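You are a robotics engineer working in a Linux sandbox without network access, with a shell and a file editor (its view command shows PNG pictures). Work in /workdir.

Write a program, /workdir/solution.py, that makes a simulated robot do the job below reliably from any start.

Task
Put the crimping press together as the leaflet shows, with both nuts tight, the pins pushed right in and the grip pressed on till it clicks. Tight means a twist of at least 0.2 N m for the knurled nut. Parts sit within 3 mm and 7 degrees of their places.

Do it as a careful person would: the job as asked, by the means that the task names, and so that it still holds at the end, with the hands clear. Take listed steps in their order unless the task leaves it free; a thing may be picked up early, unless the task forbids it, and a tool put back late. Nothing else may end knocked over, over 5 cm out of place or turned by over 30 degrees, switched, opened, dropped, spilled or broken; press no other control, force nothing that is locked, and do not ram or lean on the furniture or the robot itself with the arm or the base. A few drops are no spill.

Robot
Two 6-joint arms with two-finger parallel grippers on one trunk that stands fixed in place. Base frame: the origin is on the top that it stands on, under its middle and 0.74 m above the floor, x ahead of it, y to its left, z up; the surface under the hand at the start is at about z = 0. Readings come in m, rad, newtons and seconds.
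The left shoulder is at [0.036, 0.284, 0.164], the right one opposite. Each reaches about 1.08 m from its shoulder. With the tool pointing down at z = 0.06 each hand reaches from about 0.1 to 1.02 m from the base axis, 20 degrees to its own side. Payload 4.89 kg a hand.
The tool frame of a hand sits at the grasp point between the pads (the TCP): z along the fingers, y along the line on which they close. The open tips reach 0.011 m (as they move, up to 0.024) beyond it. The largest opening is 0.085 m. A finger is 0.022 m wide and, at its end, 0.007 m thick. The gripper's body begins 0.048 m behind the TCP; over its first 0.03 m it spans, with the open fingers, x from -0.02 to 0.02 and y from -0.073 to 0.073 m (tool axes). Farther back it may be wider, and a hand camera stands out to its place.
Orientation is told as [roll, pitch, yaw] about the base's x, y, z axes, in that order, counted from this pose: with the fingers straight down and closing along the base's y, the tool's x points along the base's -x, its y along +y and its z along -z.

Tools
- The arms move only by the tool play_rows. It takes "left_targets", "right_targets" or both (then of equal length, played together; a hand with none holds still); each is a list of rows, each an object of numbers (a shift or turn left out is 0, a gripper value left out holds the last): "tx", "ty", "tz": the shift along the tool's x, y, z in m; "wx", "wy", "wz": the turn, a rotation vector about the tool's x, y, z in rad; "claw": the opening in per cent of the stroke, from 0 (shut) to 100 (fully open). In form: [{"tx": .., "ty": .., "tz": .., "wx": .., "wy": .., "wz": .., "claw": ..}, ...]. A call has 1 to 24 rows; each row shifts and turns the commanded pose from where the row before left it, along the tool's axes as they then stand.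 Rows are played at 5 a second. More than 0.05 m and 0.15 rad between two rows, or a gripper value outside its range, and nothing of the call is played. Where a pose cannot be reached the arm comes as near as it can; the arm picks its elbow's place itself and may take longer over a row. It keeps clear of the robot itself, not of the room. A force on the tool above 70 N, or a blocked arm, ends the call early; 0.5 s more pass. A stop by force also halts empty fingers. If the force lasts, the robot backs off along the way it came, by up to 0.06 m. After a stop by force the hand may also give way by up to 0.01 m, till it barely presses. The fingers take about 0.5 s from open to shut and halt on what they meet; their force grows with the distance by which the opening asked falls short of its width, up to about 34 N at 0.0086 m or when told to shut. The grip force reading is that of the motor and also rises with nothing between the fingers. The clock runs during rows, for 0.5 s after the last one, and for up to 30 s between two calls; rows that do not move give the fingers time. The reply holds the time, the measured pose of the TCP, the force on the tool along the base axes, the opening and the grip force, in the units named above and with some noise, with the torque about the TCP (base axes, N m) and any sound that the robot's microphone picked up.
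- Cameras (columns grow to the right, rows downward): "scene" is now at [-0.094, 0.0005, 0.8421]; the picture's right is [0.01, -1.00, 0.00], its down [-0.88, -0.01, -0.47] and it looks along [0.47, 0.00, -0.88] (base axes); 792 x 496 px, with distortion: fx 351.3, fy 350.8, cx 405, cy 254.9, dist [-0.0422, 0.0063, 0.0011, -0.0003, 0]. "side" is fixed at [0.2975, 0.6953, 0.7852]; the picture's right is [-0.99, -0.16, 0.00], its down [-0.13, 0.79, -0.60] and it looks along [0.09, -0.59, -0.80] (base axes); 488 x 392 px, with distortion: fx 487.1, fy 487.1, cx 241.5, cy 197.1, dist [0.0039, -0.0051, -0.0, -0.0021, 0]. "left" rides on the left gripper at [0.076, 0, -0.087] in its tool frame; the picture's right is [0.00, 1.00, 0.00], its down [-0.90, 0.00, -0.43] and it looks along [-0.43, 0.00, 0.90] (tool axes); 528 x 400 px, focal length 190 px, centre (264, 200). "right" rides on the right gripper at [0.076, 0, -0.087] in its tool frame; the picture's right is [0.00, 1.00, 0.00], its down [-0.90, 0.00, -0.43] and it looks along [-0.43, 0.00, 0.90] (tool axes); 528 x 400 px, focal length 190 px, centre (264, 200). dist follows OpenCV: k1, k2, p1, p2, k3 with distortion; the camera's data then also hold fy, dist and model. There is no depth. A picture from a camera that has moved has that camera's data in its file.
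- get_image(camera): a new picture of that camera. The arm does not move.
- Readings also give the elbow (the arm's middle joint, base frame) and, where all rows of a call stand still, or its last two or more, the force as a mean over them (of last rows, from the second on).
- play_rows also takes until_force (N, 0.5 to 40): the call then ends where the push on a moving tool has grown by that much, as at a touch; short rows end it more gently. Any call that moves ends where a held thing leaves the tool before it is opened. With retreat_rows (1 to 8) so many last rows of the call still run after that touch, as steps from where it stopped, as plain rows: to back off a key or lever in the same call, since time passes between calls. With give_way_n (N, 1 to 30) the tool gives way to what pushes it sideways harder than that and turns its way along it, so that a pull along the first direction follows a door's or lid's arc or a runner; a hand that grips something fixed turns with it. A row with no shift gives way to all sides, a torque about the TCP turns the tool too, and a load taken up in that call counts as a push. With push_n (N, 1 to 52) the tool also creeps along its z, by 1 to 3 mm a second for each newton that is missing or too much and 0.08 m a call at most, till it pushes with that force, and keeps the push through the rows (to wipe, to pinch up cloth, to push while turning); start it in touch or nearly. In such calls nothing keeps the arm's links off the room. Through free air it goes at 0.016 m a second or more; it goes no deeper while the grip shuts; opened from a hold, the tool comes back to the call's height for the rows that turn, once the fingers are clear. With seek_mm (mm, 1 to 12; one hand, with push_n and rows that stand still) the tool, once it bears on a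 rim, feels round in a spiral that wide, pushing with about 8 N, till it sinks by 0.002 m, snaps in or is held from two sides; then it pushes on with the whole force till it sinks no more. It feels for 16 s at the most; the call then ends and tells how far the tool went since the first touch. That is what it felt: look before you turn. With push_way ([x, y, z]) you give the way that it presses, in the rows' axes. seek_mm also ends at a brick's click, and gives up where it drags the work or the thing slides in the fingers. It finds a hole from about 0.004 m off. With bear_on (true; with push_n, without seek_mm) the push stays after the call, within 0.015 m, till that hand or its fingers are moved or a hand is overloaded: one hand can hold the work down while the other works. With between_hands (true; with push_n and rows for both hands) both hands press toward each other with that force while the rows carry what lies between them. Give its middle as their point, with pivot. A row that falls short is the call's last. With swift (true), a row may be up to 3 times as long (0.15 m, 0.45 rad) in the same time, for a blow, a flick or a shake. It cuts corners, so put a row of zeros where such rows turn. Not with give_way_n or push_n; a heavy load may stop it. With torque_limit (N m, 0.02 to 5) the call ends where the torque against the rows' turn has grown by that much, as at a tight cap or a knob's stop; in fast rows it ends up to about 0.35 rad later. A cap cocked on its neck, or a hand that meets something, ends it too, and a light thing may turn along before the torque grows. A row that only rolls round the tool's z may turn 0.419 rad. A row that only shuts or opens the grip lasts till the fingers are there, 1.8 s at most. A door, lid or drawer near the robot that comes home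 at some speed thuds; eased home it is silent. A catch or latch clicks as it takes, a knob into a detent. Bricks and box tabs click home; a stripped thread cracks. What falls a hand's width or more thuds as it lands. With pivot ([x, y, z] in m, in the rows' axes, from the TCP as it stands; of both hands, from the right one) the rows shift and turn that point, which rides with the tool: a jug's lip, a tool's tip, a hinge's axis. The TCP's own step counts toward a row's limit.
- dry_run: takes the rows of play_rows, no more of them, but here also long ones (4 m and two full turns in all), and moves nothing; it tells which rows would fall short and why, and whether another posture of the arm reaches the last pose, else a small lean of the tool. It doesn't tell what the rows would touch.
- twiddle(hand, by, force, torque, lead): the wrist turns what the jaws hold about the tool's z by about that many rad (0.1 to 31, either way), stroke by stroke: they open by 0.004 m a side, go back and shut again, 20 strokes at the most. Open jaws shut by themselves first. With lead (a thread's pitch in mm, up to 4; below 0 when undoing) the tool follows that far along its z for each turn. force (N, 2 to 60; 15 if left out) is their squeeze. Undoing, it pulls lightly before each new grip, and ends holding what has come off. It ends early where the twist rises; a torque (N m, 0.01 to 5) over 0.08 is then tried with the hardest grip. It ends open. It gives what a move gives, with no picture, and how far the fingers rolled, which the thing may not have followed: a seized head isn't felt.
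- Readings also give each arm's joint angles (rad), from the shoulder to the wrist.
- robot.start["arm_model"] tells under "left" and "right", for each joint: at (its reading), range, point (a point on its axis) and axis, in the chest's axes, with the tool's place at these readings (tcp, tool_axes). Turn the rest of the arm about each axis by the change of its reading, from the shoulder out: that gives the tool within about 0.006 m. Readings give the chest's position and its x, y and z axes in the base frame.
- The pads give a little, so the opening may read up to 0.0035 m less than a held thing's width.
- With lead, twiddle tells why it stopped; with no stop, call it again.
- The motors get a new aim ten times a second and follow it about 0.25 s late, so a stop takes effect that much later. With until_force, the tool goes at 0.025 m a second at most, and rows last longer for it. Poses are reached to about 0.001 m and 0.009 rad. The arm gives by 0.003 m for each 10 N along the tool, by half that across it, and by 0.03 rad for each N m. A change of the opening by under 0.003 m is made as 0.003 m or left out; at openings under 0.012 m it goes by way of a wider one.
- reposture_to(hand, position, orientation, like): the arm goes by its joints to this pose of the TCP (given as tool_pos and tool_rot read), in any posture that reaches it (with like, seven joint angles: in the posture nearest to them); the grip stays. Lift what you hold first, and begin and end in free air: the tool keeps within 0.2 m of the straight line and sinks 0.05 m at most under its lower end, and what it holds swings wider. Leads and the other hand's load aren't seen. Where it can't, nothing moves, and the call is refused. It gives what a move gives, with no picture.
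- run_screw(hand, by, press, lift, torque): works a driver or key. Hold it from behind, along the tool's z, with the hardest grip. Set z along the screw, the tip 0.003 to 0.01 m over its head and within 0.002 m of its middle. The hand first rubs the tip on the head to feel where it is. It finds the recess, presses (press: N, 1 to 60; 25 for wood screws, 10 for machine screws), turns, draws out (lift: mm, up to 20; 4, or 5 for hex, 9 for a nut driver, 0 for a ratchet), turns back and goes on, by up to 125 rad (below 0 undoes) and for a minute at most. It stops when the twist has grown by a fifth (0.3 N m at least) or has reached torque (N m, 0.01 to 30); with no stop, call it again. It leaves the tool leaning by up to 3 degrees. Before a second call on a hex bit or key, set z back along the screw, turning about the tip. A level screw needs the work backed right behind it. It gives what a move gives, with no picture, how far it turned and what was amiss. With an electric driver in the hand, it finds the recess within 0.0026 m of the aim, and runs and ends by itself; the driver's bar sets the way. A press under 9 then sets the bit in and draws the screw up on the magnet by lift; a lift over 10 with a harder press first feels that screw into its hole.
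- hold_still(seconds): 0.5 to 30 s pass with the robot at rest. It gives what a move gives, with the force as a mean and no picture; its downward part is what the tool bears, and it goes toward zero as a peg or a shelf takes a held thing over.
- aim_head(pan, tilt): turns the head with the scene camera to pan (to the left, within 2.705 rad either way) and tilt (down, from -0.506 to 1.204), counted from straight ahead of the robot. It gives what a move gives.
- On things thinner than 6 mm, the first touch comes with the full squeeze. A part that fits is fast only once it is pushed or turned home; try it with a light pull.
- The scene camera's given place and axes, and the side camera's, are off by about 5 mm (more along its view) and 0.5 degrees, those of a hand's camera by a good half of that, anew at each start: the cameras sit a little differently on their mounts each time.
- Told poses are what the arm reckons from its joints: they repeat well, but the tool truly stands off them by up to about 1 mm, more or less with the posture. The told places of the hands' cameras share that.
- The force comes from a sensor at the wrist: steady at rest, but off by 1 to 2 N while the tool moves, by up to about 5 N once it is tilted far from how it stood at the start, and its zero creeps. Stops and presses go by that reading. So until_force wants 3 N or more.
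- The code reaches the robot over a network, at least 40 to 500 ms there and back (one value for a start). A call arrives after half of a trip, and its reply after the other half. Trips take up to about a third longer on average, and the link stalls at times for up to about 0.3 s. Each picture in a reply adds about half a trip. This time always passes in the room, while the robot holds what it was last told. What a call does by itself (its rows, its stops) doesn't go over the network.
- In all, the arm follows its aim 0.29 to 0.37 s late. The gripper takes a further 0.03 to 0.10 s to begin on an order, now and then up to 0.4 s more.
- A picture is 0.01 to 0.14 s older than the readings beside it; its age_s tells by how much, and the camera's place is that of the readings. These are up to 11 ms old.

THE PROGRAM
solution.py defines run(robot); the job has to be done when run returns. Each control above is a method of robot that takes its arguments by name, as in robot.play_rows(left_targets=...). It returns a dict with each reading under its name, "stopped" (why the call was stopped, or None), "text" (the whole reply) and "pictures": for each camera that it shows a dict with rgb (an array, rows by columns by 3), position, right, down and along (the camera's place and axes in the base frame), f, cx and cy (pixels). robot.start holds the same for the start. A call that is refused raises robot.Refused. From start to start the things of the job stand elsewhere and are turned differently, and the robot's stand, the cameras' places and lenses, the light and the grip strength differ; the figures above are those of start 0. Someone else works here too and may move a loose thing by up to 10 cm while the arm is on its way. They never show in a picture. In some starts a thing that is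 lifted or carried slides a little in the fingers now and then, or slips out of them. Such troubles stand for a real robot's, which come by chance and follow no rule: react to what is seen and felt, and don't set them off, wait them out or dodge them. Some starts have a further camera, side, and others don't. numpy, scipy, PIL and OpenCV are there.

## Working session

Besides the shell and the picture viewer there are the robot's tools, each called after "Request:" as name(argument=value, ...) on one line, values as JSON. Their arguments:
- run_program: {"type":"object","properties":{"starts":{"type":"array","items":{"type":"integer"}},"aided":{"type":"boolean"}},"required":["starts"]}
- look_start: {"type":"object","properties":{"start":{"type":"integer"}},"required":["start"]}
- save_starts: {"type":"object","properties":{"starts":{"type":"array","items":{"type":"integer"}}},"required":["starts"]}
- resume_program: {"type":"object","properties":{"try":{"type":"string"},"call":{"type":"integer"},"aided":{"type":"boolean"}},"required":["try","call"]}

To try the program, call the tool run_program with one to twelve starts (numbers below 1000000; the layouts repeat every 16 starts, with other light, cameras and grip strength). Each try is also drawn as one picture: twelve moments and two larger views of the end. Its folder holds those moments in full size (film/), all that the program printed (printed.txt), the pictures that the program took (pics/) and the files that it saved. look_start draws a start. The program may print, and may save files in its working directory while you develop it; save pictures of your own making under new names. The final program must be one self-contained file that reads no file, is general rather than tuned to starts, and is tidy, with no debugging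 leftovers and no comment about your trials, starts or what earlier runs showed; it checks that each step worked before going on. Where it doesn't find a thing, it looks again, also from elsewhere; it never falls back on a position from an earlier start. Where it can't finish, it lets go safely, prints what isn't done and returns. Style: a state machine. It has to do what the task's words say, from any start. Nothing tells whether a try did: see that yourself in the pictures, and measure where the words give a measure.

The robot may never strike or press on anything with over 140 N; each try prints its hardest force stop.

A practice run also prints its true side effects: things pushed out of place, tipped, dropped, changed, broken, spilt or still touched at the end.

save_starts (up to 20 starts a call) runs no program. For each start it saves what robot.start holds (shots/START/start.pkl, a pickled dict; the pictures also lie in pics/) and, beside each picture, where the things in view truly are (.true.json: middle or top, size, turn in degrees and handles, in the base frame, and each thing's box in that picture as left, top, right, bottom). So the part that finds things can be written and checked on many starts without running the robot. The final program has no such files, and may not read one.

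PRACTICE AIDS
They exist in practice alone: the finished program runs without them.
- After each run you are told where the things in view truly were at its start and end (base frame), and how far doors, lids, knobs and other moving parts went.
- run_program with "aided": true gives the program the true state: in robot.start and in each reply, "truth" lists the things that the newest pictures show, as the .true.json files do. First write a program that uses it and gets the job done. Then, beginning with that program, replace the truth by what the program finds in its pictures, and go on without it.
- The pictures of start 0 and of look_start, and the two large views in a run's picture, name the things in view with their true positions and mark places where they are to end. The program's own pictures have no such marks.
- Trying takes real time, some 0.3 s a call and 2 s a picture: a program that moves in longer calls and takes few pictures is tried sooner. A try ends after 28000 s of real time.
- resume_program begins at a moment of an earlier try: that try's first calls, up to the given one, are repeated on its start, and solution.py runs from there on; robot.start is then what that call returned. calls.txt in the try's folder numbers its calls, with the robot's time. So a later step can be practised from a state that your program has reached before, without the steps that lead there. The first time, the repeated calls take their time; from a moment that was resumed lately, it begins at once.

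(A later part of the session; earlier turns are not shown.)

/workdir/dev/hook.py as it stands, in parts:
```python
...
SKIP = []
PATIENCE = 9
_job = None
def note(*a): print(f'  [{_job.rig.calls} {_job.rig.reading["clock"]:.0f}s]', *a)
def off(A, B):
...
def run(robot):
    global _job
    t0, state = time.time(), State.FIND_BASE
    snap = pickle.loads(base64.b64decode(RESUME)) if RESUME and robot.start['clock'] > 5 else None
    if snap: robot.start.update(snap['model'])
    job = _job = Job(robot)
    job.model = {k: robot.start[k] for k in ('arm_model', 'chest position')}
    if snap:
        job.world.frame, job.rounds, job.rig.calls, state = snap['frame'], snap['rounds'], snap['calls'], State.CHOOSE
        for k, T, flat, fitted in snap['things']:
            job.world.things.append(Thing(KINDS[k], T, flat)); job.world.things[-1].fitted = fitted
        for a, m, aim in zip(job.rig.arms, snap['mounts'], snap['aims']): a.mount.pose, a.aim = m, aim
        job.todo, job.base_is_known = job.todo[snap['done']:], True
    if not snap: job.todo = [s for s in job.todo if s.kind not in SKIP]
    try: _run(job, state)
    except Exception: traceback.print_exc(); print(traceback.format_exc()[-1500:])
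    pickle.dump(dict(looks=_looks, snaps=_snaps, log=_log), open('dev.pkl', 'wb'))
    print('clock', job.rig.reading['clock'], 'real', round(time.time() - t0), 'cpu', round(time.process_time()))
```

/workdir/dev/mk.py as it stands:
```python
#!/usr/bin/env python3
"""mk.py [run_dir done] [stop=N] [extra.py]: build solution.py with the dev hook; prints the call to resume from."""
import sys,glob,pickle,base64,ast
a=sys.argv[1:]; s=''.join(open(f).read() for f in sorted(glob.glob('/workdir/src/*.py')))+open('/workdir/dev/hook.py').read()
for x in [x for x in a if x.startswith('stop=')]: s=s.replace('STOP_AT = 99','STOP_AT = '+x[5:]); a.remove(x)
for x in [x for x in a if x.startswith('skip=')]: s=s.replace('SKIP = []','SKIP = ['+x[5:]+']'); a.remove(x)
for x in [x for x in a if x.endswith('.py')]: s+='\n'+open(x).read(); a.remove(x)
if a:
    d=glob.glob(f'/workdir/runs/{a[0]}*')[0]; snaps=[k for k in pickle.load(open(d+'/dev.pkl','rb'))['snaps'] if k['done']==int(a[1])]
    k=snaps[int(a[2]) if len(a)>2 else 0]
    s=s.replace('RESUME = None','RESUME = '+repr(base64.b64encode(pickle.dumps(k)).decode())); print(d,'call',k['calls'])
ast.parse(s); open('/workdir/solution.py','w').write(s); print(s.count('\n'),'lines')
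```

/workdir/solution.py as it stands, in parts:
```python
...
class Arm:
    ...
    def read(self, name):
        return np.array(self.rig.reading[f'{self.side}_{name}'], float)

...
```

View /workdir/runs/021_start108/film.png

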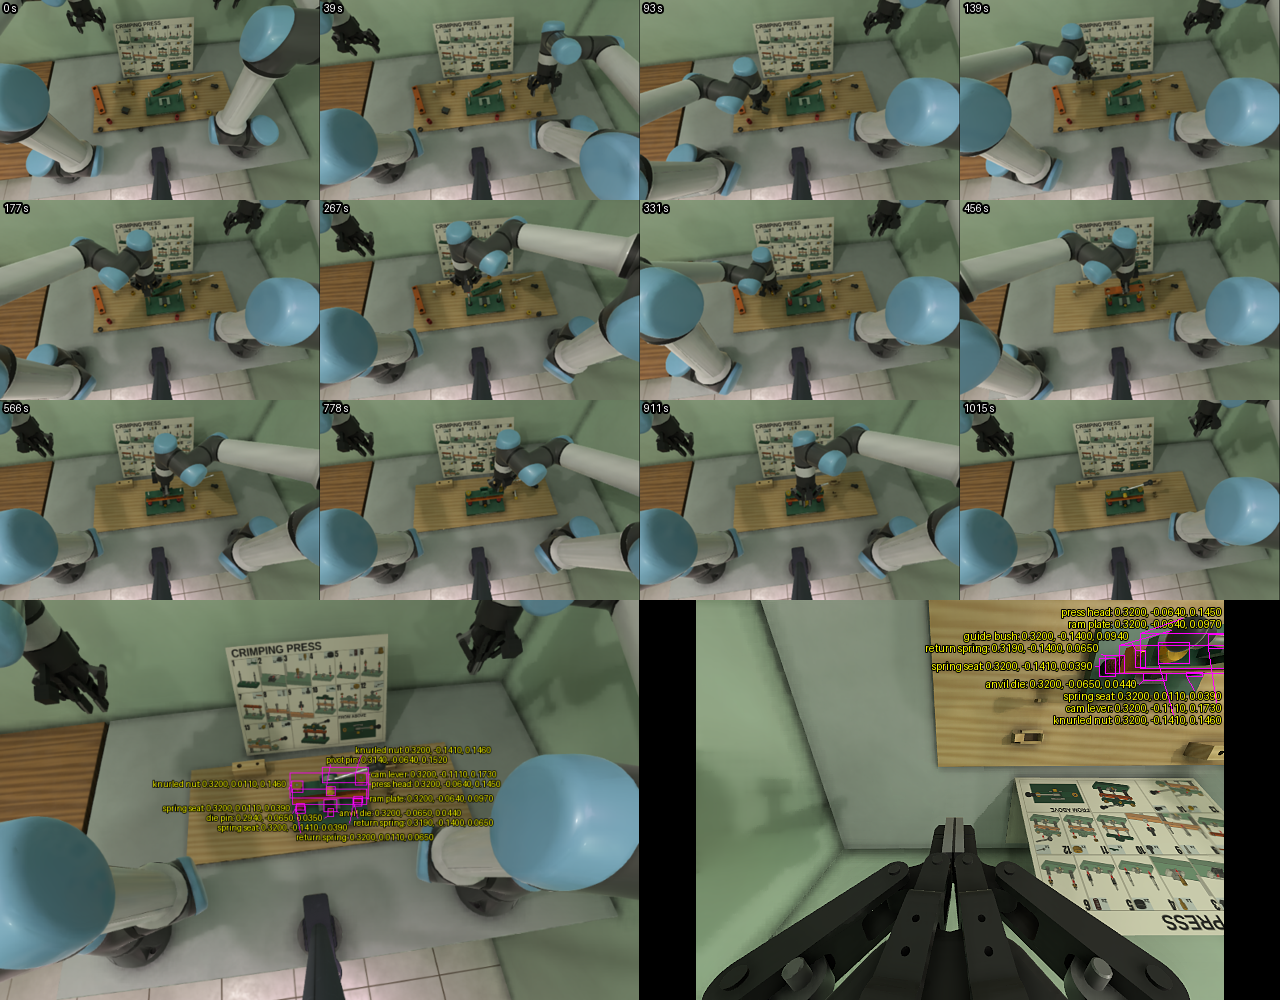

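```bash
cd /workdir && cat > tmp/last.py <<'EOF'
import sys,glob,os,cv2,numpy as np
ims=[]
for d in sorted(glob.glob(f'/workdir/runs/{sys.argv[1]}_start*'),key=lambda d:int(d.split('start')[1])):
    fs=sorted(glob.glob(d+'/pics/*.png'),key=lambda f:int(os.path.basename(f).split('_')[0]))
    im=cv2.imread(fs[-1]); im=cv2.resize(im[20:300,80:450],(370,280)); im=(255*(im/255.)**0.75).astype(np.uint8)
    cv2.putText(im,os.path.basename(d),(3,14),0,0.5,(0,0,255),1); ims.append(im)
while len(ims)%4: ims.append(ims[0]*0)
cv2.imwrite('/workdir/tmp/a.png',np.vstack([np.hstack(ims[k:k+4]) for k in range(0,len(ims),4)]))
EOF
python3 tmp/last.py 021; head -30 runs/021_start108/calls.txt | cut -c1-250
```

```text
1 5.4 s play_rows
2 7.3 s play_rows
3 7.5 s get_image
4 9.8 s play_rows
5 10.0 s get_image
6 12.3 s play_rows
7 12.5 s get_image
8 15.6 s play_rows
9 15.8 s get_image
10 18.1 s play_rows
11 18.4 s get_image
12 22.2 s play_rows
13 22.5 s get_image
14 26.5 s play_rows
15 26.7 s get_image
16 31.1 s play_rows
17 33.2 s play_rows
18 33.5 s get_image
19 35.8 s play_rows
20 36.0 s get_image
21 38.6 s play_rows
22 38.8 s get_image
23 42.0 s play_rows
24 42.2 s get_image
25 44.5 s play_rows
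26 44.8 s get_image
27 48.8 s play_rows
28 49.0 s get_image
29 53.0 s play_rows
30 53.2 s get_image
```

View /workdir/tmp/a.png

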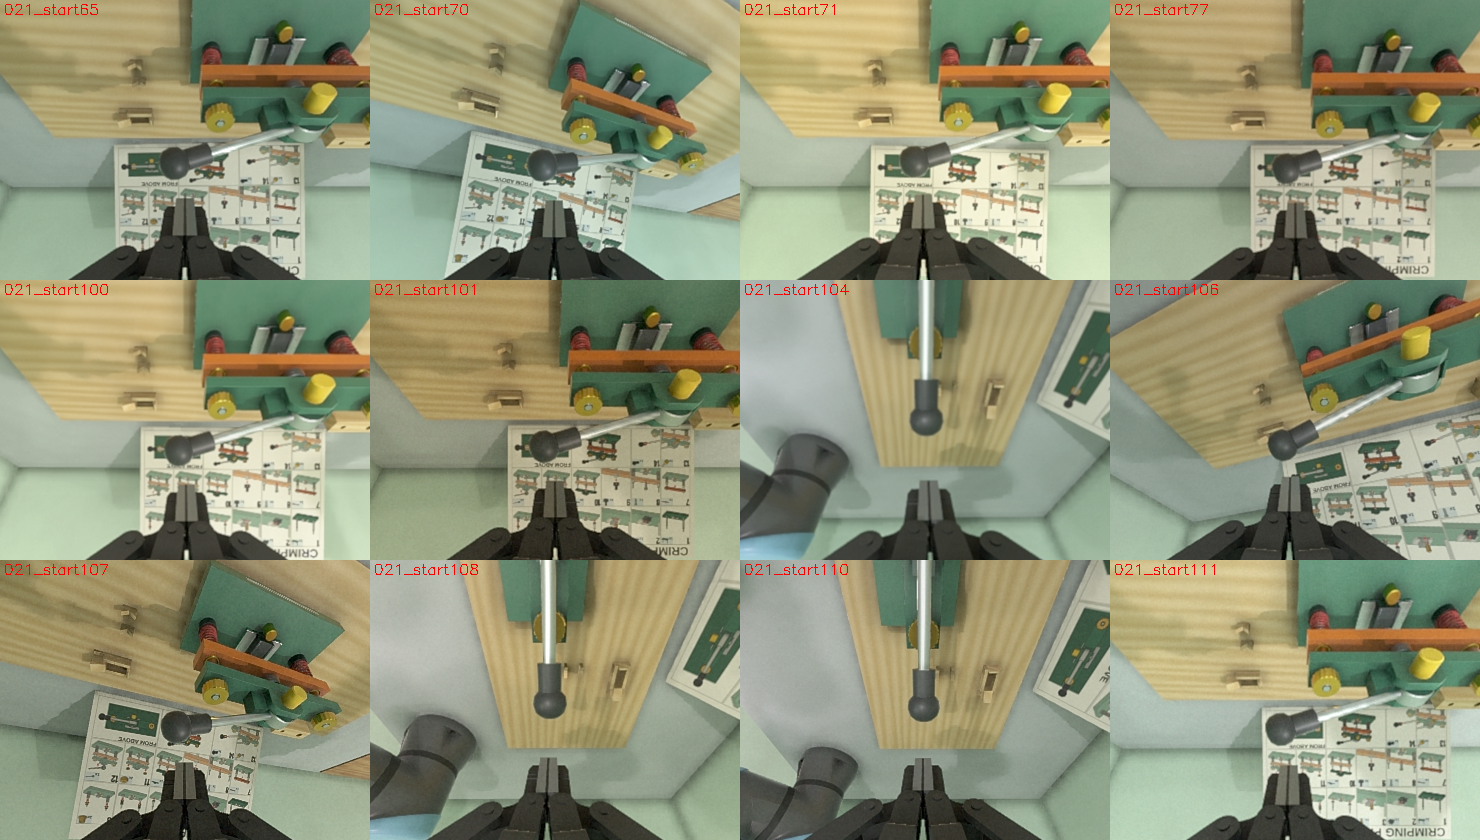

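```bash
cd /workdir && python3 - <<'EOF'
s=open('dev/hook.py').read()
s=s.replace("def note(*a): print(f'  [{_job.rig.calls} {_job.rig.reading[\"clock\"]:.0f}s]', *a)",
"_notes = []\nimport builtins\ndef print(*a):\n    _notes.append(' '.join(map(str, a)))\n    if not _notes[-1].endswith(' is in'): builtins.print(f'[{_job.rig.calls}]', *a)\ndef note(*a): _notes.append(f'  [{_job.rig.calls} {_job.rig.reading[\"clock\"]:.0f}s] ' + ' '.join(map(str, a)))")
s=s.replace("    print('clock', job.rig.reading","    open('notes.txt', 'w').write('\\n'.join(_notes))\n    print('clock', job.rig.reading")
s=s.replace("PATIENCE = 9\n","")
open('dev/hook.py','w').write(s)
EOF
python3 dev/mk.py; tail -75 solution.py | head -25
```

```text
2248 lines
STOP_AT = 99
SKIP = []
_job = None
_notes = []
import builtins
def print(*a):
    _notes.append(' '.join(map(str, a)))
    if not _notes[-1].endswith(' is in'): builtins.print(f'[{_job.rig.calls}]', *a)
def note(*a): _notes.append(f'  [{_job.rig.calls} {_job.rig.reading["clock"]:.0f}s] ' + ' '.join(map(str, a)))
def off(A, B):
    D = inverse(A) @ B
    return f'<{D[:3, 3]} {(turn_of(D) * 1000).round().astype(int)}>'
def snapshot(job):
    kk = {k: i for i, k in enumerate(KINDS)}
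    return dict(frame=job.world.frame, things=[(kk[t.kind], t.pose, t.flat, t.fitted) for t in job.world.things],
                mounts=[a.mount.pose for a in job.rig.arms], done=LEAFLET.index(job.todo[0]) if job.todo else 17, rounds=job.rounds,
                held=[(kk[a.held.kind], a.held_at) if a.held else None for a in job.rig.arms],
                aims=[a.aim for a in job.rig.arms], calls=job.rig.calls, model=job.model)
_call, _look, _choose = Rig.call, Arm.look, Job.choose
_log, _looks, _snaps = [], [], []
def call(self, name, **kw):
    self.calls += 1
    t = time.time()
    r = _call(self, name, **kw)
    _log.append((self.calls, name, {k: v for k, v in kw.items() if 'targets' not in k}, r['text'], self.reading['clock'], time.time() - t))
```

Request:
run_program(starts=[100,107,108,110,111,112,114,115,121,125,132,136])

```text
start 100: the program ran to its end; ended at 950 s after 430 calls; force stops 0; side effects: none; picture: runs/022_start100/film.png
truly, at the start (base frame, m): anvil die middle [0.202, 0.155, 0.02], turned 71.0 degrees; die pin middle [0.413, 0.115, 0.057], turned -90.0 degrees; spring seat middle [0.449, 0.206, 0.015], turned 158.0 degrees; return spring middle [0.484, 0.262, 0.011], turned 87.0 degrees; guide bush middle [0.351, -0.123, 0.019], turned 146.0 degrees; spring seat middle [0.389, 0.248, 0.015], turned 18.0 degrees; return spring middle [0.186, 0.253, 0.029], turned 0.0 degrees; guide bush middle [0.409, 0.081, 0.019], turned 66.0 degrees; ram plate middle [0.31, 0.339, 0.015], turned 109.0 degrees; crimping punch middle [0.263, 0.102, 0.034], turned 58.0 degrees; thrust cap middle [0.261, -0.418, 0.025], turned -103.0 degrees; press head middle [0.4, -0.065, 0.029], turned -90.0 degrees; cam lever middle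 [0.385, -0.297, 0.047], turned -90.0 degrees; pivot pin middle [0.3, -0.24, 0.025], turned -90.0 degrees; knurled nut middle [0.238, -0.216, 0.017], turned -176.0 degrees; knurled nut middle [0.205, -0.28, 0.017], turned -90.0 degrees
truly, at the end (base frame, m): anvil die middle [0.27, -0.065, 0.044], turned 90.0 degrees; die pin middle [0.244, -0.065, 0.035], turned -60.0 degrees; spring seat middle [0.27, 0.011, 0.039], turned 171.0 degrees; return spring middle [0.271, -0.141, 0.065], turned -169.0 degrees; guide bush middle [0.271, -0.141, 0.094], turned 101.0 degrees; spring seat middle [0.27, -0.141, 0.039], turned 39.0 degrees; return spring middle [0.27, 0.01, 0.065], turned 69.0 degrees; guide bush middle [0.27, 0.011, 0.094], turned 158.0 degrees; ram plate middle [0.27, -0.065, 0.097], turned 90.0 degrees; crimping punch middle [0.271, -0.065, 0.089], turned 86.0 degrees; thrust cap middle [0.27, -0.064, 0.124], turned -104.0 degrees; press head middle [0.27, -0.064, 0.145], turned -90.0 degrees; cam lever middle [0.271, -0.11, 0.173], turned -91.0 degrees; pivot pin middle [0.265, -0.064, 0.152], turned -89.0 degrees; knurled nut middle [0.27, 0.011, 0.146], turned 136.0 degrees; knurled nut middle [0.27, -0.141, 0.146], turned -155.0 degrees
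[236] the press head is not where it was
[374] there is no way to take the pivot pin as it seems to lie
[430] the press is assembled
[430] clock 949.7 real 2039 cpu 129

start 107: the program ran to its end; ended at 1030 s after 449 calls; force stops 0; side effects: none; picture: runs/022_start107/film.png
truly, at the start (base frame, m): anvil die middle [0.211, 0.272, 0.02], turned -16.0 degrees; die pin middle [0.463, 0.115, 0.057], turned -90.0 degrees; spring seat middle [0.307, 0.073, 0.015], turned -169.0 degrees; return spring middle [0.234, -0.098, 0.029], turned 25.0 degrees; guide bush middle [0.495, -0.039, 0.019], turned -105.0 degrees; spring seat middle [0.411, 0.163, 0.015], turned -137.0 degrees; return spring middle [0.294, 0.141, 0.029], turned -89.0 degrees; guide bush middle [0.355, 0.139, 0.019], turned 26.0 degrees; ram plate middle [0.363, 0.291, 0.017], turned 141.0 degrees; crimping punch middle [0.231, 0.032, 0.034], turned 128.0 degrees; thrust cap middle [0.264, -0.393, 0.025], turned -14.0 degrees; press head middle [0.409, -0.089, 0.029], turned -96.0 degrees; cam lever middle [0.435, -0.296, 0.047], turned -90.0 degrees; pivot pin middle [0.35, -0.24, 0.025], turned -90.0 degrees; knurled nut middle [0.201, -0.265, 0.011], turned 118.0 degrees; knurled nut middle [0.255, -0.28, 0.017], turned -90.0 degrees
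truly, at the end (base frame, m): anvil die middle [0.32, -0.064, 0.044], turned 90.0 degrees; die pin middle [0.294, -0.065, 0.035], turned -68.0 degrees; spring seat middle [0.32, 0.012, 0.039], turned -132.0 degrees; return spring middle [0.319, -0.14, 0.065], turned 3.0 degrees; guide bush middle [0.32, -0.14, 0.094], turned -135.0 degrees; spring seat middle [0.32, -0.14, 0.039], turned -101.0 degrees; return spring middle [0.32, 0.012, 0.065], turned -75.0 degrees; guide bush middle [0.32, 0.012, 0.094], turned 56.0 degrees; ram plate middle [0.32, -0.064, 0.097], turned 90.0 degrees; crimping punch middle [0.319, -0.064, 0.089], turned 169.0 degrees; thrust cap middle [0.32, -0.064, 0.124], turned -30.0 degrees; press head middle [0.32, -0.064, 0.145], turned -90.0 degrees; cam lever middle [0.32, -0.11, 0.173], turned -91.0 degrees; pivot pin middle [0.314, -0.064, 0.152], turned -90.0 degrees; knurled nut middle [0.32, -0.14, 0.146], turned 84.0 degrees; knurled nut middle [0.32, 0.012, 0.146], turned -127.0 degrees
[349] SECURE: play_rows was refused: the rows must be a list of 1 to 24 entries
[392] the cam lever has slid in the fingers
[449] the press is assembled
[449] clock 1030.2 real 2451 cpu 96

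start 108: the program ran to its end; ended at 921 s after 422 calls; force stops 0; side effects: none; picture: runs/022_start108/film.png
truly, at the start (base frame, m): anvil die middle [0.309, 0.144, 0.02], turned -29.0 degrees; die pin middle [0.463, 0.115, 0.057], turned -90.0 degrees; spring seat middle [0.198, 0.074, 0.006], turned 124.0 degrees; return spring middle [0.253, 0.227, 0.029], turned -178.0 degrees; guide bush middle [0.494, -0.117, 0.019], turned -163.0 degrees; spring seat middle [0.221, 0.276, 0.015], turned -90.0 degrees; return spring middle [0.228, -0.117, 0.029], turned 95.0 degrees; guide bush middle [0.411, 0.1, 0.019], turned -40.0 degrees; ram plate middle [0.395, 0.291, 0.017], turned 17.0 degrees; crimping punch middle [0.409, 0.195, 0.034], turned 156.0 degrees; thrust cap middle [0.223, -0.341, 0.025], turned -107.0 degrees; press head middle [0.42, -0.092, 0.029], turned 108.0 degrees; cam lever middle [0.435, -0.297, 0.047], turned -90.0 degrees; pivot pin middle [0.35, -0.24, 0.025], turned -90.0 degrees; knurled nut middle [0.283, -0.215, 0.017], turned 38.0 degrees; knurled nut middle [0.236, -0.289, 0.017], turned -25.0 degrees
truly, at the end (base frame, m): anvil die middle [0.32, -0.065, 0.044], turned -90.0 degrees; die pin middle [0.294, -0.065, 0.035], turned -82.0 degrees; spring seat middle [0.32, 0.012, 0.039], turned 129.0 degrees; return spring middle [0.319, -0.141, 0.065], turned -162.0 degrees; guide bush middle [0.32, -0.14, 0.094], turned 167.0 degrees; spring seat middle [0.32, -0.14, 0.039], turned -46.0 degrees; return spring middle [0.321, 0.011, 0.065], turned 67.0 degrees; guide bush middle [0.321, 0.011, 0.094], turned -21.0 degrees; ram plate middle [0.32, -0.065, 0.097], turned -90.0 degrees; crimping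 punch middle [0.32, -0.065, 0.089], turned 169.0 degrees; thrust cap middle [0.32, -0.065, 0.124], turned -151.0 degrees; press head middle [0.32, -0.064, 0.145], turned -90.0 degrees; cam lever middle [0.32, -0.11, 0.173], turned -90.0 degrees; pivot pin middle [0.315, -0.064, 0.152], turned -90.0 degrees; knurled nut middle [0.32, 0.012, 0.146], turned 2.0 degrees; knurled nut middle [0.32, -0.14, 0.146], turned -70.0 degrees
[142] the guide bush is not where it was
[365] the cam lever has slid in the fingers
[422] the press is assembled
[422] clock 921.3 real 2069 cpu 94

start 110: the program ran to its end; ended at 966 s after 459 calls; force stops 0; side effects: none; picture: runs/022_start110/film.png
truly, at the start (base frame, m): anvil die middle [0.28, 0.261, 0.02], turned -15.0 degrees; die pin middle [0.463, 0.215, 0.057], turned -90.0 degrees; spring seat middle [0.225, 0.054, 0.015], turned -18.0 degrees; return spring middle [0.408, 0.279, 0.029], turned 141.0 degrees; guide bush middle [0.44, 0.156, 0.019], turned -163.0 degrees; spring seat middle [0.256, 0.366, 0.015], turned 91.0 degrees; return spring middle [0.23, 0.007, 0.029], turned 163.0 degrees; guide bush middle [0.497, 0.182, 0.019], turned 4.0 degrees; ram plate middle [0.402, 0.428, 0.016], turned 48.0 degrees; crimping punch middle [0.51, 0.332, 0.025], turned -179.0 degrees; thrust cap middle [0.074, -0.261, 0.016], turned -137.0 degrees; press head middle [0.45, 0.035, 0.029], turned -90.0 degrees; cam lever middle [0.435, -0.197, 0.047], turned -90.0 degrees; pivot pin middle [0.35, -0.14, 0.025], turned -90.0 degrees; knurled nut middle [0.317, -0.098, 0.017], turned -156.0 degrees; knurled nut middle [0.255, -0.18, 0.017], turned -90.0 degrees
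truly, at the end (base frame, m): anvil die middle [0.32, 0.035, 0.044], turned -90.0 degrees; die pin middle [0.294, 0.035, 0.035], turned -75.0 degrees; spring seat middle [0.32, 0.111, 0.039], turned 26.0 degrees; return spring middle [0.32, -0.041, 0.065], turned 159.0 degrees; guide bush middle [0.32, 0.111, 0.094], turned -103.0 degrees; spring seat middle [0.32, -0.041, 0.039], turned 102.0 degrees; return spring middle [0.321, 0.112, 0.065], turned -148.0 degrees; guide bush middle [0.32, -0.041, 0.094], turned 16.0 degrees; ram plate middle [0.32, 0.036, 0.097], turned -90.0 degrees; crimping punch middle [0.32, 0.036, 0.089], turned -180.0 degrees; thrust cap middle [0.32, 0.036, 0.124], turned 150.0 degrees; press head middle [0.319, 0.036, 0.145], turned -90.0 degrees; cam lever middle [0.32, -0.01, 0.173], turned -92.0 degrees; pivot pin middle [0.314, 0.036, 0.152], turned -90.0 degrees; knurled nut middle [0.32, 0.111, 0.146], turned -131.0 degrees; knurled nut middle [0.32, -0.041, 0.146], turned -138.0 degrees
[34] the anvil die is not where it was
[200] the ram plate has slid in the fingers
[210] INSERT: the ram plate stopped 3.9 mm short of its place
[216] the ram plate has slid in the fingers
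[252] ALIGN: the thrust cap slipped from the fingers
[459] the press is assembled
[459] clock 965.8 real 2104 cpu 95

start 111: the program ran to its end; ended at 897 s after 445 calls; force stops 0; side effects: none; picture: runs/022_start111/film.png
truly, at the start (base frame, m): anvil die middle [0.223, 0.005, 0.02], turned -86.0 degrees; die pin middle [0.463, 0.215, 0.057], turned -90.0 degrees; spring seat middle [0.483, 0.299, 0.015], turned -92.0 degrees; return spring middle [0.3, 0.212, 0.029], turned -30.0 degrees; guide bush middle [0.423, 0.172, 0.019], turned 158.0 degrees; spring seat middle [0.225, 0.213, 0.015], turned 0.0 degrees; return spring middle [0.174, 0.132, 0.011], turned -90.0 degrees; guide bush middle [0.411, 0.113, 0.019], turned -170.0 degrees; ram plate middle [0.259, 0.377, 0.017], turned -71.0 degrees; crimping punch middle [0.215, 0.25, 0.034], turned 33.0 degrees; thrust cap middle [0.102, -0.256, 0.016], turned -19.0 degrees; press head middle [0.473, -0.024, 0.029], turned -99.0 degrees; cam lever middle [0.435, -0.197, 0.047], turned -90.0 degrees; pivot pin middle [0.35, -0.14, 0.025], turned -90.0 degrees; knurled nut middle [0.302, -0.178, 0.017], turned 76.0 degrees; knurled nut middle [0.199, -0.145, 0.009], turned 16.0 degrees
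truly, at the end (base frame, m): anvil die middle [0.32, 0.035, 0.044], turned -90.0 degrees; die pin middle [0.294, 0.035, 0.035], turned -80.0 degrees; spring seat middle [0.32, -0.041, 0.039], turned -130.0 degrees; return spring middle [0.32, 0.11, 0.065], turned -5.0 degrees; guide bush middle [0.32, -0.041, 0.094], turned 169.0 degrees; spring seat middle [0.32, 0.111, 0.039], turned 64.0 degrees; return spring middle [0.319, -0.041, 0.065], turned 1.0 degrees; guide bush middle [0.32, 0.111, 0.094], turned -139.0 degrees; ram plate middle [0.32, 0.036, 0.097], turned -90.0 degrees; crimping punch middle [0.32, 0.035, 0.089], turned 77.0 degrees; thrust cap middle [0.32, 0.035, 0.124], turned -107.0 degrees; press head middle [0.319, 0.035, 0.145], turned -90.0 degrees; cam lever middle [0.32, -0.011, 0.173], turned -90.0 degrees; pivot pin middle [0.314, 0.035, 0.152], turned -89.0 degrees; knurled nut middle [0.32, -0.041, 0.146], turned 37.0 degrees; knurled nut middle [0.32, 0.111, 0.146], turned -35.0 degrees
[254] ALIGN: no clear way for the left hand
[258] ALIGN: no clear way for the left hand
[262] ALIGN: no clear way for the left hand
[445] the press is assembled
[445] clock 897.3 real 1871 cpu 103

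start 112: the program ran to its end; ended at 1213 s after 510 calls; force stops 0; side effects: none; picture: runs/022_start112/film.png
truly, at the start (base frame, m): anvil die middle [0.225, 0.086, 0.02], turned 84.0 degrees; die pin middle [0.463, 0.215, 0.057], turned -90.0 degrees; spring seat middle [0.222, 0.377, 0.015], turned -91.0 degrees; return spring middle [0.279, -0.133, 0.029], turned -119.0 degrees; guide bush middle [0.392, -0.013, 0.019], turned 88.0 degrees; spring seat middle [0.243, 0.325, 0.015], turned -141.0 degrees; return spring middle [0.329, 0.178, 0.029], turned -148.0 degrees; guide bush middle [0.438, 0.164, 0.019], turned -158.0 degrees; ram plate middle [0.392, 0.407, 0.017], turned -6.0 degrees; crimping punch middle [0.537, 0.283, 0.007], turned -117.0 degrees; thrust cap middle [0.224, -0.278, 0.025], turned -80.0 degrees; press head middle [0.472, 0.008, 0.029], turned -93.0 degrees; cam lever middle [0.435, -0.197, 0.047], turned -90.0 degrees; pivot pin middle [0.35, -0.14, 0.025], turned -90.0 degrees; knurled nut middle [0.2, -0.133, 0.01], turned -70.0 degrees; knurled nut middle [0.317, -0.19, 0.017], turned -26.0 degrees
truly, at the end (base frame, m): anvil die middle [0.32, 0.035, 0.044], turned 90.0 degrees; die pin middle [0.294, 0.035, 0.035], turned -78.0 degrees; spring seat middle [0.32, -0.04, 0.039], turned -60.0 degrees; return spring middle [0.319, -0.041, 0.065], turned -144.0 degrees; guide bush middle [0.32, -0.041, 0.094], turned 43.0 degrees; spring seat middle [0.32, 0.112, 0.039], turned -105.0 degrees; return spring middle [0.321, 0.111, 0.065], turned -108.0 degrees; guide bush middle [0.32, 0.111, 0.094], turned 174.0 degrees; ram plate middle [0.32, 0.036, 0.097], turned -90.0 degrees; crimping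 punch middle [0.32, 0.036, 0.089], turned -162.0 degrees; thrust cap middle [0.32, 0.036, 0.124], turned -136.0 degrees; press head middle [0.32, 0.036, 0.145], turned -90.0 degrees; cam lever middle [0.32, -0.01, 0.173], turned -94.0 degrees; pivot pin middle [0.314, 0.036, 0.152], turned -90.0 degrees; knurled nut middle [0.32, 0.111, 0.146], turned -128.0 degrees; knurled nut middle [0.32, -0.041, 0.146], turned -63.0 degrees
[223] ALIGN: the crimping punch slipped from the fingers
[272] PICK: the press head slipped from the fingers
[273] ALIGN: the press head slipped from the fingers
[280] the press head is not in its place
[353] the knurled nut has slid in the fingers
[510] the press is assembled
[510] clock 1212.5 real 2596 cpu 119

start 114: the program ran to its end; ended at 901 s after 414 calls; force stops 0; side effects: none; picture: runs/022_start114/film.png
truly, at the start (base frame, m): anvil die middle [0.423, 0.214, 0.02], turned 101.0 degrees; die pin middle [0.463, 0.115, 0.057], turned -90.0 degrees; spring seat middle [0.203, 0.08, 0.011], turned -19.0 degrees; return spring middle [0.308, -0.201, 0.029], turned 129.0 degrees; guide bush middle [0.388, -0.073, 0.019], turned -88.0 degrees; spring seat middle [0.242, 0.179, 0.015], turned -24.0 degrees; return spring middle [0.336, 0.145, 0.029], turned -136.0 degrees; guide bush middle [0.404, 0.035, 0.019], turned -148.0 degrees; ram plate middle [0.34, 0.292, 0.017], turned -82.0 degrees; crimping punch middle [0.512, 0.228, 0.025], turned 136.0 degrees; thrust cap middle [0.144, -0.327, 0.016], turned -180.0 degrees; press head middle [0.45, -0.065, 0.029], turned -90.0 degrees; cam lever middle [0.435, -0.297, 0.047], turned -90.0 degrees; pivot pin middle [0.35, -0.24, 0.025], turned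 -90.0 degrees; knurled nut middle [0.23, -0.104, 0.017], turned -41.0 degrees; knurled nut middle [0.283, -0.276, 0.017], turned 134.0 degrees
truly, at the end (base frame, m): anvil die middle [0.32, -0.065, 0.044], turned 90.0 degrees; die pin middle [0.294, -0.065, 0.035], turned -62.0 degrees; spring seat middle [0.32, 0.011, 0.039], turned 5.0 degrees; return spring middle [0.32, -0.142, 0.065], turned 108.0 degrees; guide bush middle [0.32, -0.141, 0.094], turned -116.0 degrees; spring seat middle [0.32, -0.141, 0.039], turned 10.0 degrees; return spring middle [0.32, 0.012, 0.065], turned -106.0 degrees; guide bush middle [0.32, 0.011, 0.094], turned -119.0 degrees; ram plate middle [0.32, -0.065, 0.097], turned -90.0 degrees; crimping punch middle [0.32, -0.065, 0.089], turned 150.0 degrees; thrust cap middle [0.32, -0.065, 0.124], turned 121.0 degrees; press head middle [0.32, -0.065, 0.145], turned -90.0 degrees; cam lever middle [0.32, -0.111, 0.173], turned -93.0 degrees; pivot pin middle [0.314, -0.064, 0.152], turned -90.0 degrees; knurled nut middle [0.32, 0.011, 0.146], turned -95.0 degrees; knurled nut middle [0.32, -0.141, 0.146], turned 67.0 degrees
[414] the press is assembled
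[414] clock 900.5 real 1954 cpu 88

start 115: the program ran to its end; ended at 1050 s after 459 calls; force stops 0; side effects: none; picture: runs/022_start115/film.png
truly, at the start (base frame, m): anvil die middle [0.22, 0.08, 0.02], turned 57.0 degrees; die pin middle [0.463, 0.115, 0.057], turned -90.0 degrees; spring seat middle [0.279, 0.079, 0.015], turned 138.0 degrees; return spring middle [0.512, 0.247, 0.02], turned 101.0 degrees; guide bush middle [0.429, 0.081, 0.019], turned -69.0 degrees; spring seat middle [0.214, 0.252, 0.015], turned -122.0 degrees; return spring middle [0.23, -0.037, 0.029], turned -46.0 degrees; guide bush middle [0.393, -0.074, 0.019], turned -122.0 degrees; ram plate middle [0.348, 0.321, 0.016], turned -23.0 degrees; crimping punch middle [0.324, 0.184, 0.034], turned 134.0 degrees; thrust cap middle [0.285, -0.342, 0.025], turned 146.0 degrees; press head middle [0.482, -0.166, 0.029], turned 89.0 degrees; cam lever middle [0.435, -0.297, 0.047], turned -90.0 degrees; pivot pin middle [0.35, -0.24, 0.025], turned -90.0 degrees; knurled nut middle [0.23, -0.104, 0.017], turned -102.0 degrees; knurled nut middle [0.249, -0.267, 0.017], turned -100.0 degrees
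truly, at the end (base frame, m): anvil die middle [0.32, -0.065, 0.044], turned 90.0 degrees; die pin middle [0.294, -0.064, 0.035], turned -73.0 degrees; spring seat middle [0.32, 0.012, 0.039], turned 160.0 degrees; return spring middle [0.319, -0.14, 0.065], turned -15.0 degrees; guide bush middle [0.32, -0.141, 0.094], turned -48.0 degrees; spring seat middle [0.32, -0.14, 0.039], turned -75.0 degrees; return spring middle [0.32, 0.011, 0.065], turned -91.0 degrees; guide bush middle [0.32, 0.012, 0.094], turned -149.0 degrees; ram plate middle [0.32, -0.064, 0.097], turned -90.0 degrees; crimping punch middle [0.319, -0.064, 0.089], turned 163.0 degrees; thrust cap middle [0.32, -0.064, 0.124], turned 146.0 degrees; press head middle [0.32, -0.064, 0.145], turned -91.0 degrees; cam lever middle [0.32, -0.11, 0.173], turned -92.0 degrees; pivot pin middle [0.314, -0.063, 0.152], turned -90.0 degrees; knurled nut middle [0.32, 0.012, 0.146], turned -154.0 degrees; knurled nut middle [0.32, -0.14, 0.146], turned -137.0 degrees
[132] the return spring has slid in the fingers
[138] INSERT: the return spring slipped from the fingers
[167] the guide bush is not where it was
[247] the thrust cap has slid in the fingers
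[400] the cam lever has slid in the fingers
[459] the press is assembled
[459] clock 1050.3 real 2469 cpu 113

start 121: the program ran to its end; ended at 848 s after 433 calls; force stops 0; side effects: none; picture: runs/022_start121/film.png
truly, at the start (base frame, m): anvil die middle [0.226, 0.312, 0.02], turned -65.0 degrees; die pin middle [0.463, 0.165, 0.057], turned -90.0 degrees; spring seat middle [0.234, 0.183, 0.015], turned -126.0 degrees; return spring middle [0.325, 0.145, 0.029], turned -90.0 degrees; guide bush middle [0.392, 0.176, 0.019], turned 105.0 degrees; spring seat middle [0.217, 0.056, 0.015], turned -28.0 degrees; return spring middle [0.218, 0.236, 0.029], turned -32.0 degrees; guide bush middle [0.404, 0.099, 0.019], turned 44.0 degrees; ram plate middle [0.385, 0.342, 0.017], turned 179.0 degrees; crimping punch middle [0.283, 0.123, 0.034], turned 140.0 degrees; thrust cap middle [0.287, -0.275, 0.025], turned -89.0 degrees; press head middle [0.45, -0.015, 0.029], turned -90.0 degrees; cam lever middle [0.435, -0.247, 0.047], turned -90.0 degrees; pivot pin middle [0.35, -0.19, 0.025], turned -90.0 degrees; knurled nut middle [0.2, -0.19, 0.011], turned 124.0 degrees; knurled nut middle [0.196, -0.236, 0.013], turned 89.0 degrees
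truly, at the end (base frame, m): anvil die middle [0.32, -0.015, 0.044], turned 90.0 degrees; die pin middle [0.294, -0.015, 0.035], turned -67.0 degrees; spring seat middle [0.32, -0.091, 0.039], turned -98.0 degrees; return spring middle [0.319, 0.06, 0.065], turned -72.0 degrees; guide bush middle [0.32, -0.091, 0.094], turned 120.0 degrees; spring seat middle [0.32, 0.061, 0.039], turned 15.0 degrees; return spring middle [0.319, -0.091, 0.065], turned -1.0 degrees; guide bush middle [0.32, 0.061, 0.094], turned 73.0 degrees; ram plate middle [0.319, -0.015, 0.097], turned 90.0 degrees; crimping punch middle [0.319, -0.015, 0.089], turned 172.0 degrees; thrust cap middle [0.319, -0.015, 0.124], turned -105.0 degrees; press head middle [0.319, -0.015, 0.145], turned -90.0 degrees; cam lever middle [0.32, -0.061, 0.173], turned -94.0 degrees; pivot pin middle [0.313, -0.015, 0.152], turned -90.0 degrees; knurled nut middle [0.32, 0.061, 0.146], turned 89.0 degrees; knurled nut middle [0.32, -0.091, 0.146], turned 25.0 degrees
[433] the press is assembled
[433] clock 848.2 real 1885 cpu 87

start 125: the program ran to its end; ended at 1267 s after 534 calls; force stops 0; side effects: none; picture: runs/022_start125/film.png
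truly, at the start (base frame, m): anvil die middle [0.219, 0.025, 0.02], turned -143.0 degrees; die pin middle [0.463, 0.115, 0.057], turned -90.0 degrees; spring seat middle [0.241, 0.195, 0.015], turned -62.0 degrees; return spring middle [0.217, 0.271, 0.029], turned -136.0 degrees; guide bush middle [0.396, 0.018, 0.019], turned -163.0 degrees; spring seat middle [0.204, 0.128, 0.012], turned 74.0 degrees; return spring middle [0.459, 0.27, 0.029], turned 39.0 degrees; guide bush middle [0.484, 0.057, 0.019], turned 160.0 degrees; ram plate middle [0.374, 0.283, 0.017], turned -66.0 degrees; crimping punch middle [0.301, 0.149, 0.034], turned 15.0 degrees; thrust cap middle [0.211, -0.425, 0.025], turned 72.0 degrees; press head middle [0.483, -0.069, 0.029], turned -84.0 degrees; cam lever middle [0.435, -0.297, 0.047], turned -90.0 degrees; pivot pin middle [0.35, -0.24, 0.025], turned -90.0 degrees; knurled nut middle [0.197, -0.205, 0.008], turned 145.0 degrees; knurled nut middle [0.2, -0.283, 0.01], turned -22.0 degrees
truly, at the end (base frame, m): anvil die middle [0.32, -0.064, 0.044], turned -90.0 degrees; die pin middle [0.294, -0.065, 0.035], turned -55.0 degrees; spring seat middle [0.32, -0.14, 0.039], turned -37.0 degrees; return spring middle [0.32, 0.012, 0.065], turned -72.0 degrees; guide bush middle [0.32, 0.012, 0.094], turned -135.0 degrees; spring seat middle [0.32, 0.012, 0.039], turned 71.0 degrees; return spring middle [0.321, -0.14, 0.065], turned 36.0 degrees; guide bush middle [0.32, -0.14, 0.094], turned -165.0 degrees; ram plate middle [0.32, -0.064, 0.097], turned -90.0 degrees; crimping punch middle [0.32, -0.064, 0.089], turned 38.0 degrees; press head middle [0.32, -0.064, 0.145], turned -90.0 degrees; cam lever middle [0.32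, -0.11, 0.173], turned -94.0 degrees; pivot pin middle [0.314, -0.064, 0.152], turned -90.0 degrees; knurled nut middle [0.32, 0.012, 0.146], turned 126.0 degrees; knurled nut middle [0.32, -0.14, 0.146], turned -72.0 degrees; lever grip middle [0.321, -0.172, 0.195], turned 43.0 degrees
[31] APPROACH: no clear way for the right hand
[36] APPROACH: no clear way for the right hand
[43] SURVEY: no clear way for the right hand
[115] ALIGN: no clear way for the left hand
[143] the spring seat has slid in the fingers
[206] the return spring has slid in the fingers
[324] the crimping punch has slid in the fingers
[427] the knurled nut has slid in the fingers
[534] the press is assembled
[534] clock 1266.5 real 2995 cpu 264

start 132: the program ran to its end; ended at 956 s after 427 calls; force stops 0; side effects: none; picture: runs/022_start132/film.png
truly, at the start (base frame, m): anvil die middle [0.202, 0.155, 0.02], turned 71.0 degrees; die pin middle [0.413, 0.115, 0.057], turned -90.0 degrees; spring seat middle [0.449, 0.206, 0.015], turned 158.0 degrees; return spring middle [0.484, 0.262, 0.011], turned 87.0 degrees; guide bush middle [0.351, -0.123, 0.019], turned 146.0 degrees; spring seat middle [0.389, 0.248, 0.015], turned 18.0 degrees; return spring middle [0.186, 0.253, 0.029], turned 0.0 degrees; guide bush middle [0.409, 0.081, 0.019], turned 66.0 degrees; ram plate middle [0.31, 0.339, 0.015], turned 109.0 degrees; crimping punch middle [0.263, 0.102, 0.034], turned 58.0 degrees; thrust cap middle [0.261, -0.418, 0.025], turned -103.0 degrees; press head middle [0.4, -0.065, 0.029], turned -90.0 degrees; cam lever middle [0.385, -0.297, 0.047], turned -90.0 degrees; pivot pin middle [0.3, -0.24, 0.025], turned -90.0 degrees; knurled nut middle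 [0.238, -0.216, 0.017], turned -176.0 degrees; knurled nut middle [0.205, -0.28, 0.017], turned -90.0 degrees
truly, at the end (base frame, m): anvil die middle [0.27, -0.065, 0.044], turned 90.0 degrees; die pin middle [0.244, -0.065, 0.035], turned -58.0 degrees; spring seat middle [0.27, 0.011, 0.039], turned 161.0 degrees; return spring middle [0.271, -0.141, 0.065], turned -172.0 degrees; guide bush middle [0.27, -0.14, 0.094], turned 105.0 degrees; spring seat middle [0.27, -0.141, 0.039], turned 38.0 degrees; return spring middle [0.27, 0.011, 0.065], turned 73.0 degrees; guide bush middle [0.27, 0.012, 0.094], turned 166.0 degrees; ram plate middle [0.27, -0.064, 0.097], turned 90.0 degrees; crimping punch middle [0.27, -0.064, 0.089], turned 91.0 degrees; thrust cap middle [0.27, -0.064, 0.124], turned -114.0 degrees; press head middle [0.27, -0.065, 0.145], turned -90.0 degrees; cam lever middle [0.27, -0.111, 0.173], turned -94.0 degrees; pivot pin middle [0.264, -0.064, 0.152], turned -90.0 degrees; knurled nut middle [0.27, 0.011, 0.146], turned 147.0 degrees; knurled nut middle [0.27, -0.141, 0.146], turned -159.0 degrees
[141] the guide bush is not where it was
[161] the guide bush has slid in the fingers
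[427] the press is assembled
[427] clock 956.2 real 2221 cpu 87

start 136: the program ran to its end; ended at 883 s after 430 calls; force stops 0; side effects: none; picture: runs/022_start136/film.png
truly, at the start (base frame, m): anvil die middle [0.211, 0.277, 0.02], turned 130.0 degrees; die pin middle [0.463, 0.115, 0.057], turned -90.0 degrees; spring seat middle [0.282, 0.168, 0.015], turned -114.0 degrees; return spring middle [0.178, -0.169, 0.011], turned -91.0 degrees; guide bush middle [0.404, 0.158, 0.019], turned -153.0 degrees; spring seat middle [0.213, 0.168, 0.015], turned -81.0 degrees; return spring middle [0.315, 0.096, 0.029], turned 113.0 degrees; guide bush middle [0.401, -0.054, 0.019], turned -4.0 degrees; ram plate middle [0.357, 0.299, 0.017], turned -56.0 degrees; crimping punch middle [0.511, 0.266, 0.025], turned 12.0 degrees; thrust cap middle [0.259, -0.438, 0.025], turned -4.0 degrees; press head middle [0.45, -0.065, 0.029], turned -90.0 degrees; cam lever middle [0.435, -0.297, 0.047], turned -90.0 degrees; pivot pin middle [0.35, -0.24, 0.025], turned -90.0 degrees; knurled nut middle [0.228, -0.235, 0.017], turned -169.0 degrees; knurled nut middle [0.291, -0.286, 0.017], turned -26.0 degrees
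truly, at the end (base frame, m): anvil die middle [0.32, -0.065, 0.044], turned -90.0 degrees; die pin middle [0.294, -0.066, 0.035], turned -64.0 degrees; spring seat middle [0.32, 0.011, 0.039], turned -78.0 degrees; return spring middle [0.321, -0.142, 0.065], turned 132.0 degrees; guide bush middle [0.32, -0.142, 0.094], turned -126.0 degrees; spring seat middle [0.32, -0.142, 0.039], turned -45.0 degrees; return spring middle [0.321, 0.011, 0.065], turned 144.0 degrees; guide bush middle [0.32, 0.01, 0.094], turned -36.0 degrees; ram plate middle [0.321, -0.066, 0.097], turned -90.0 degrees; crimping punch middle [0.321, -0.066, 0.089], turned 34.0 degrees; thrust cap middle [0.321, -0.065, 0.124], turned -3.0 degrees; press head middle [0.32, -0.065, 0.145], turned -90.0 degrees; cam lever middle [0.32, -0.112, 0.173], turned -90.0 degrees; pivot pin middle [0.314, -0.065, 0.152], turned -91.0 degrees; knurled nut middle [0.32, 0.011, 0.146], turned 152.0 degrees; knurled nut middle [0.32, -0.141, 0.146], turned -64.0 degrees
[430] the press is assembled
[430] clock 883.4 real 1911 cpu 96
```

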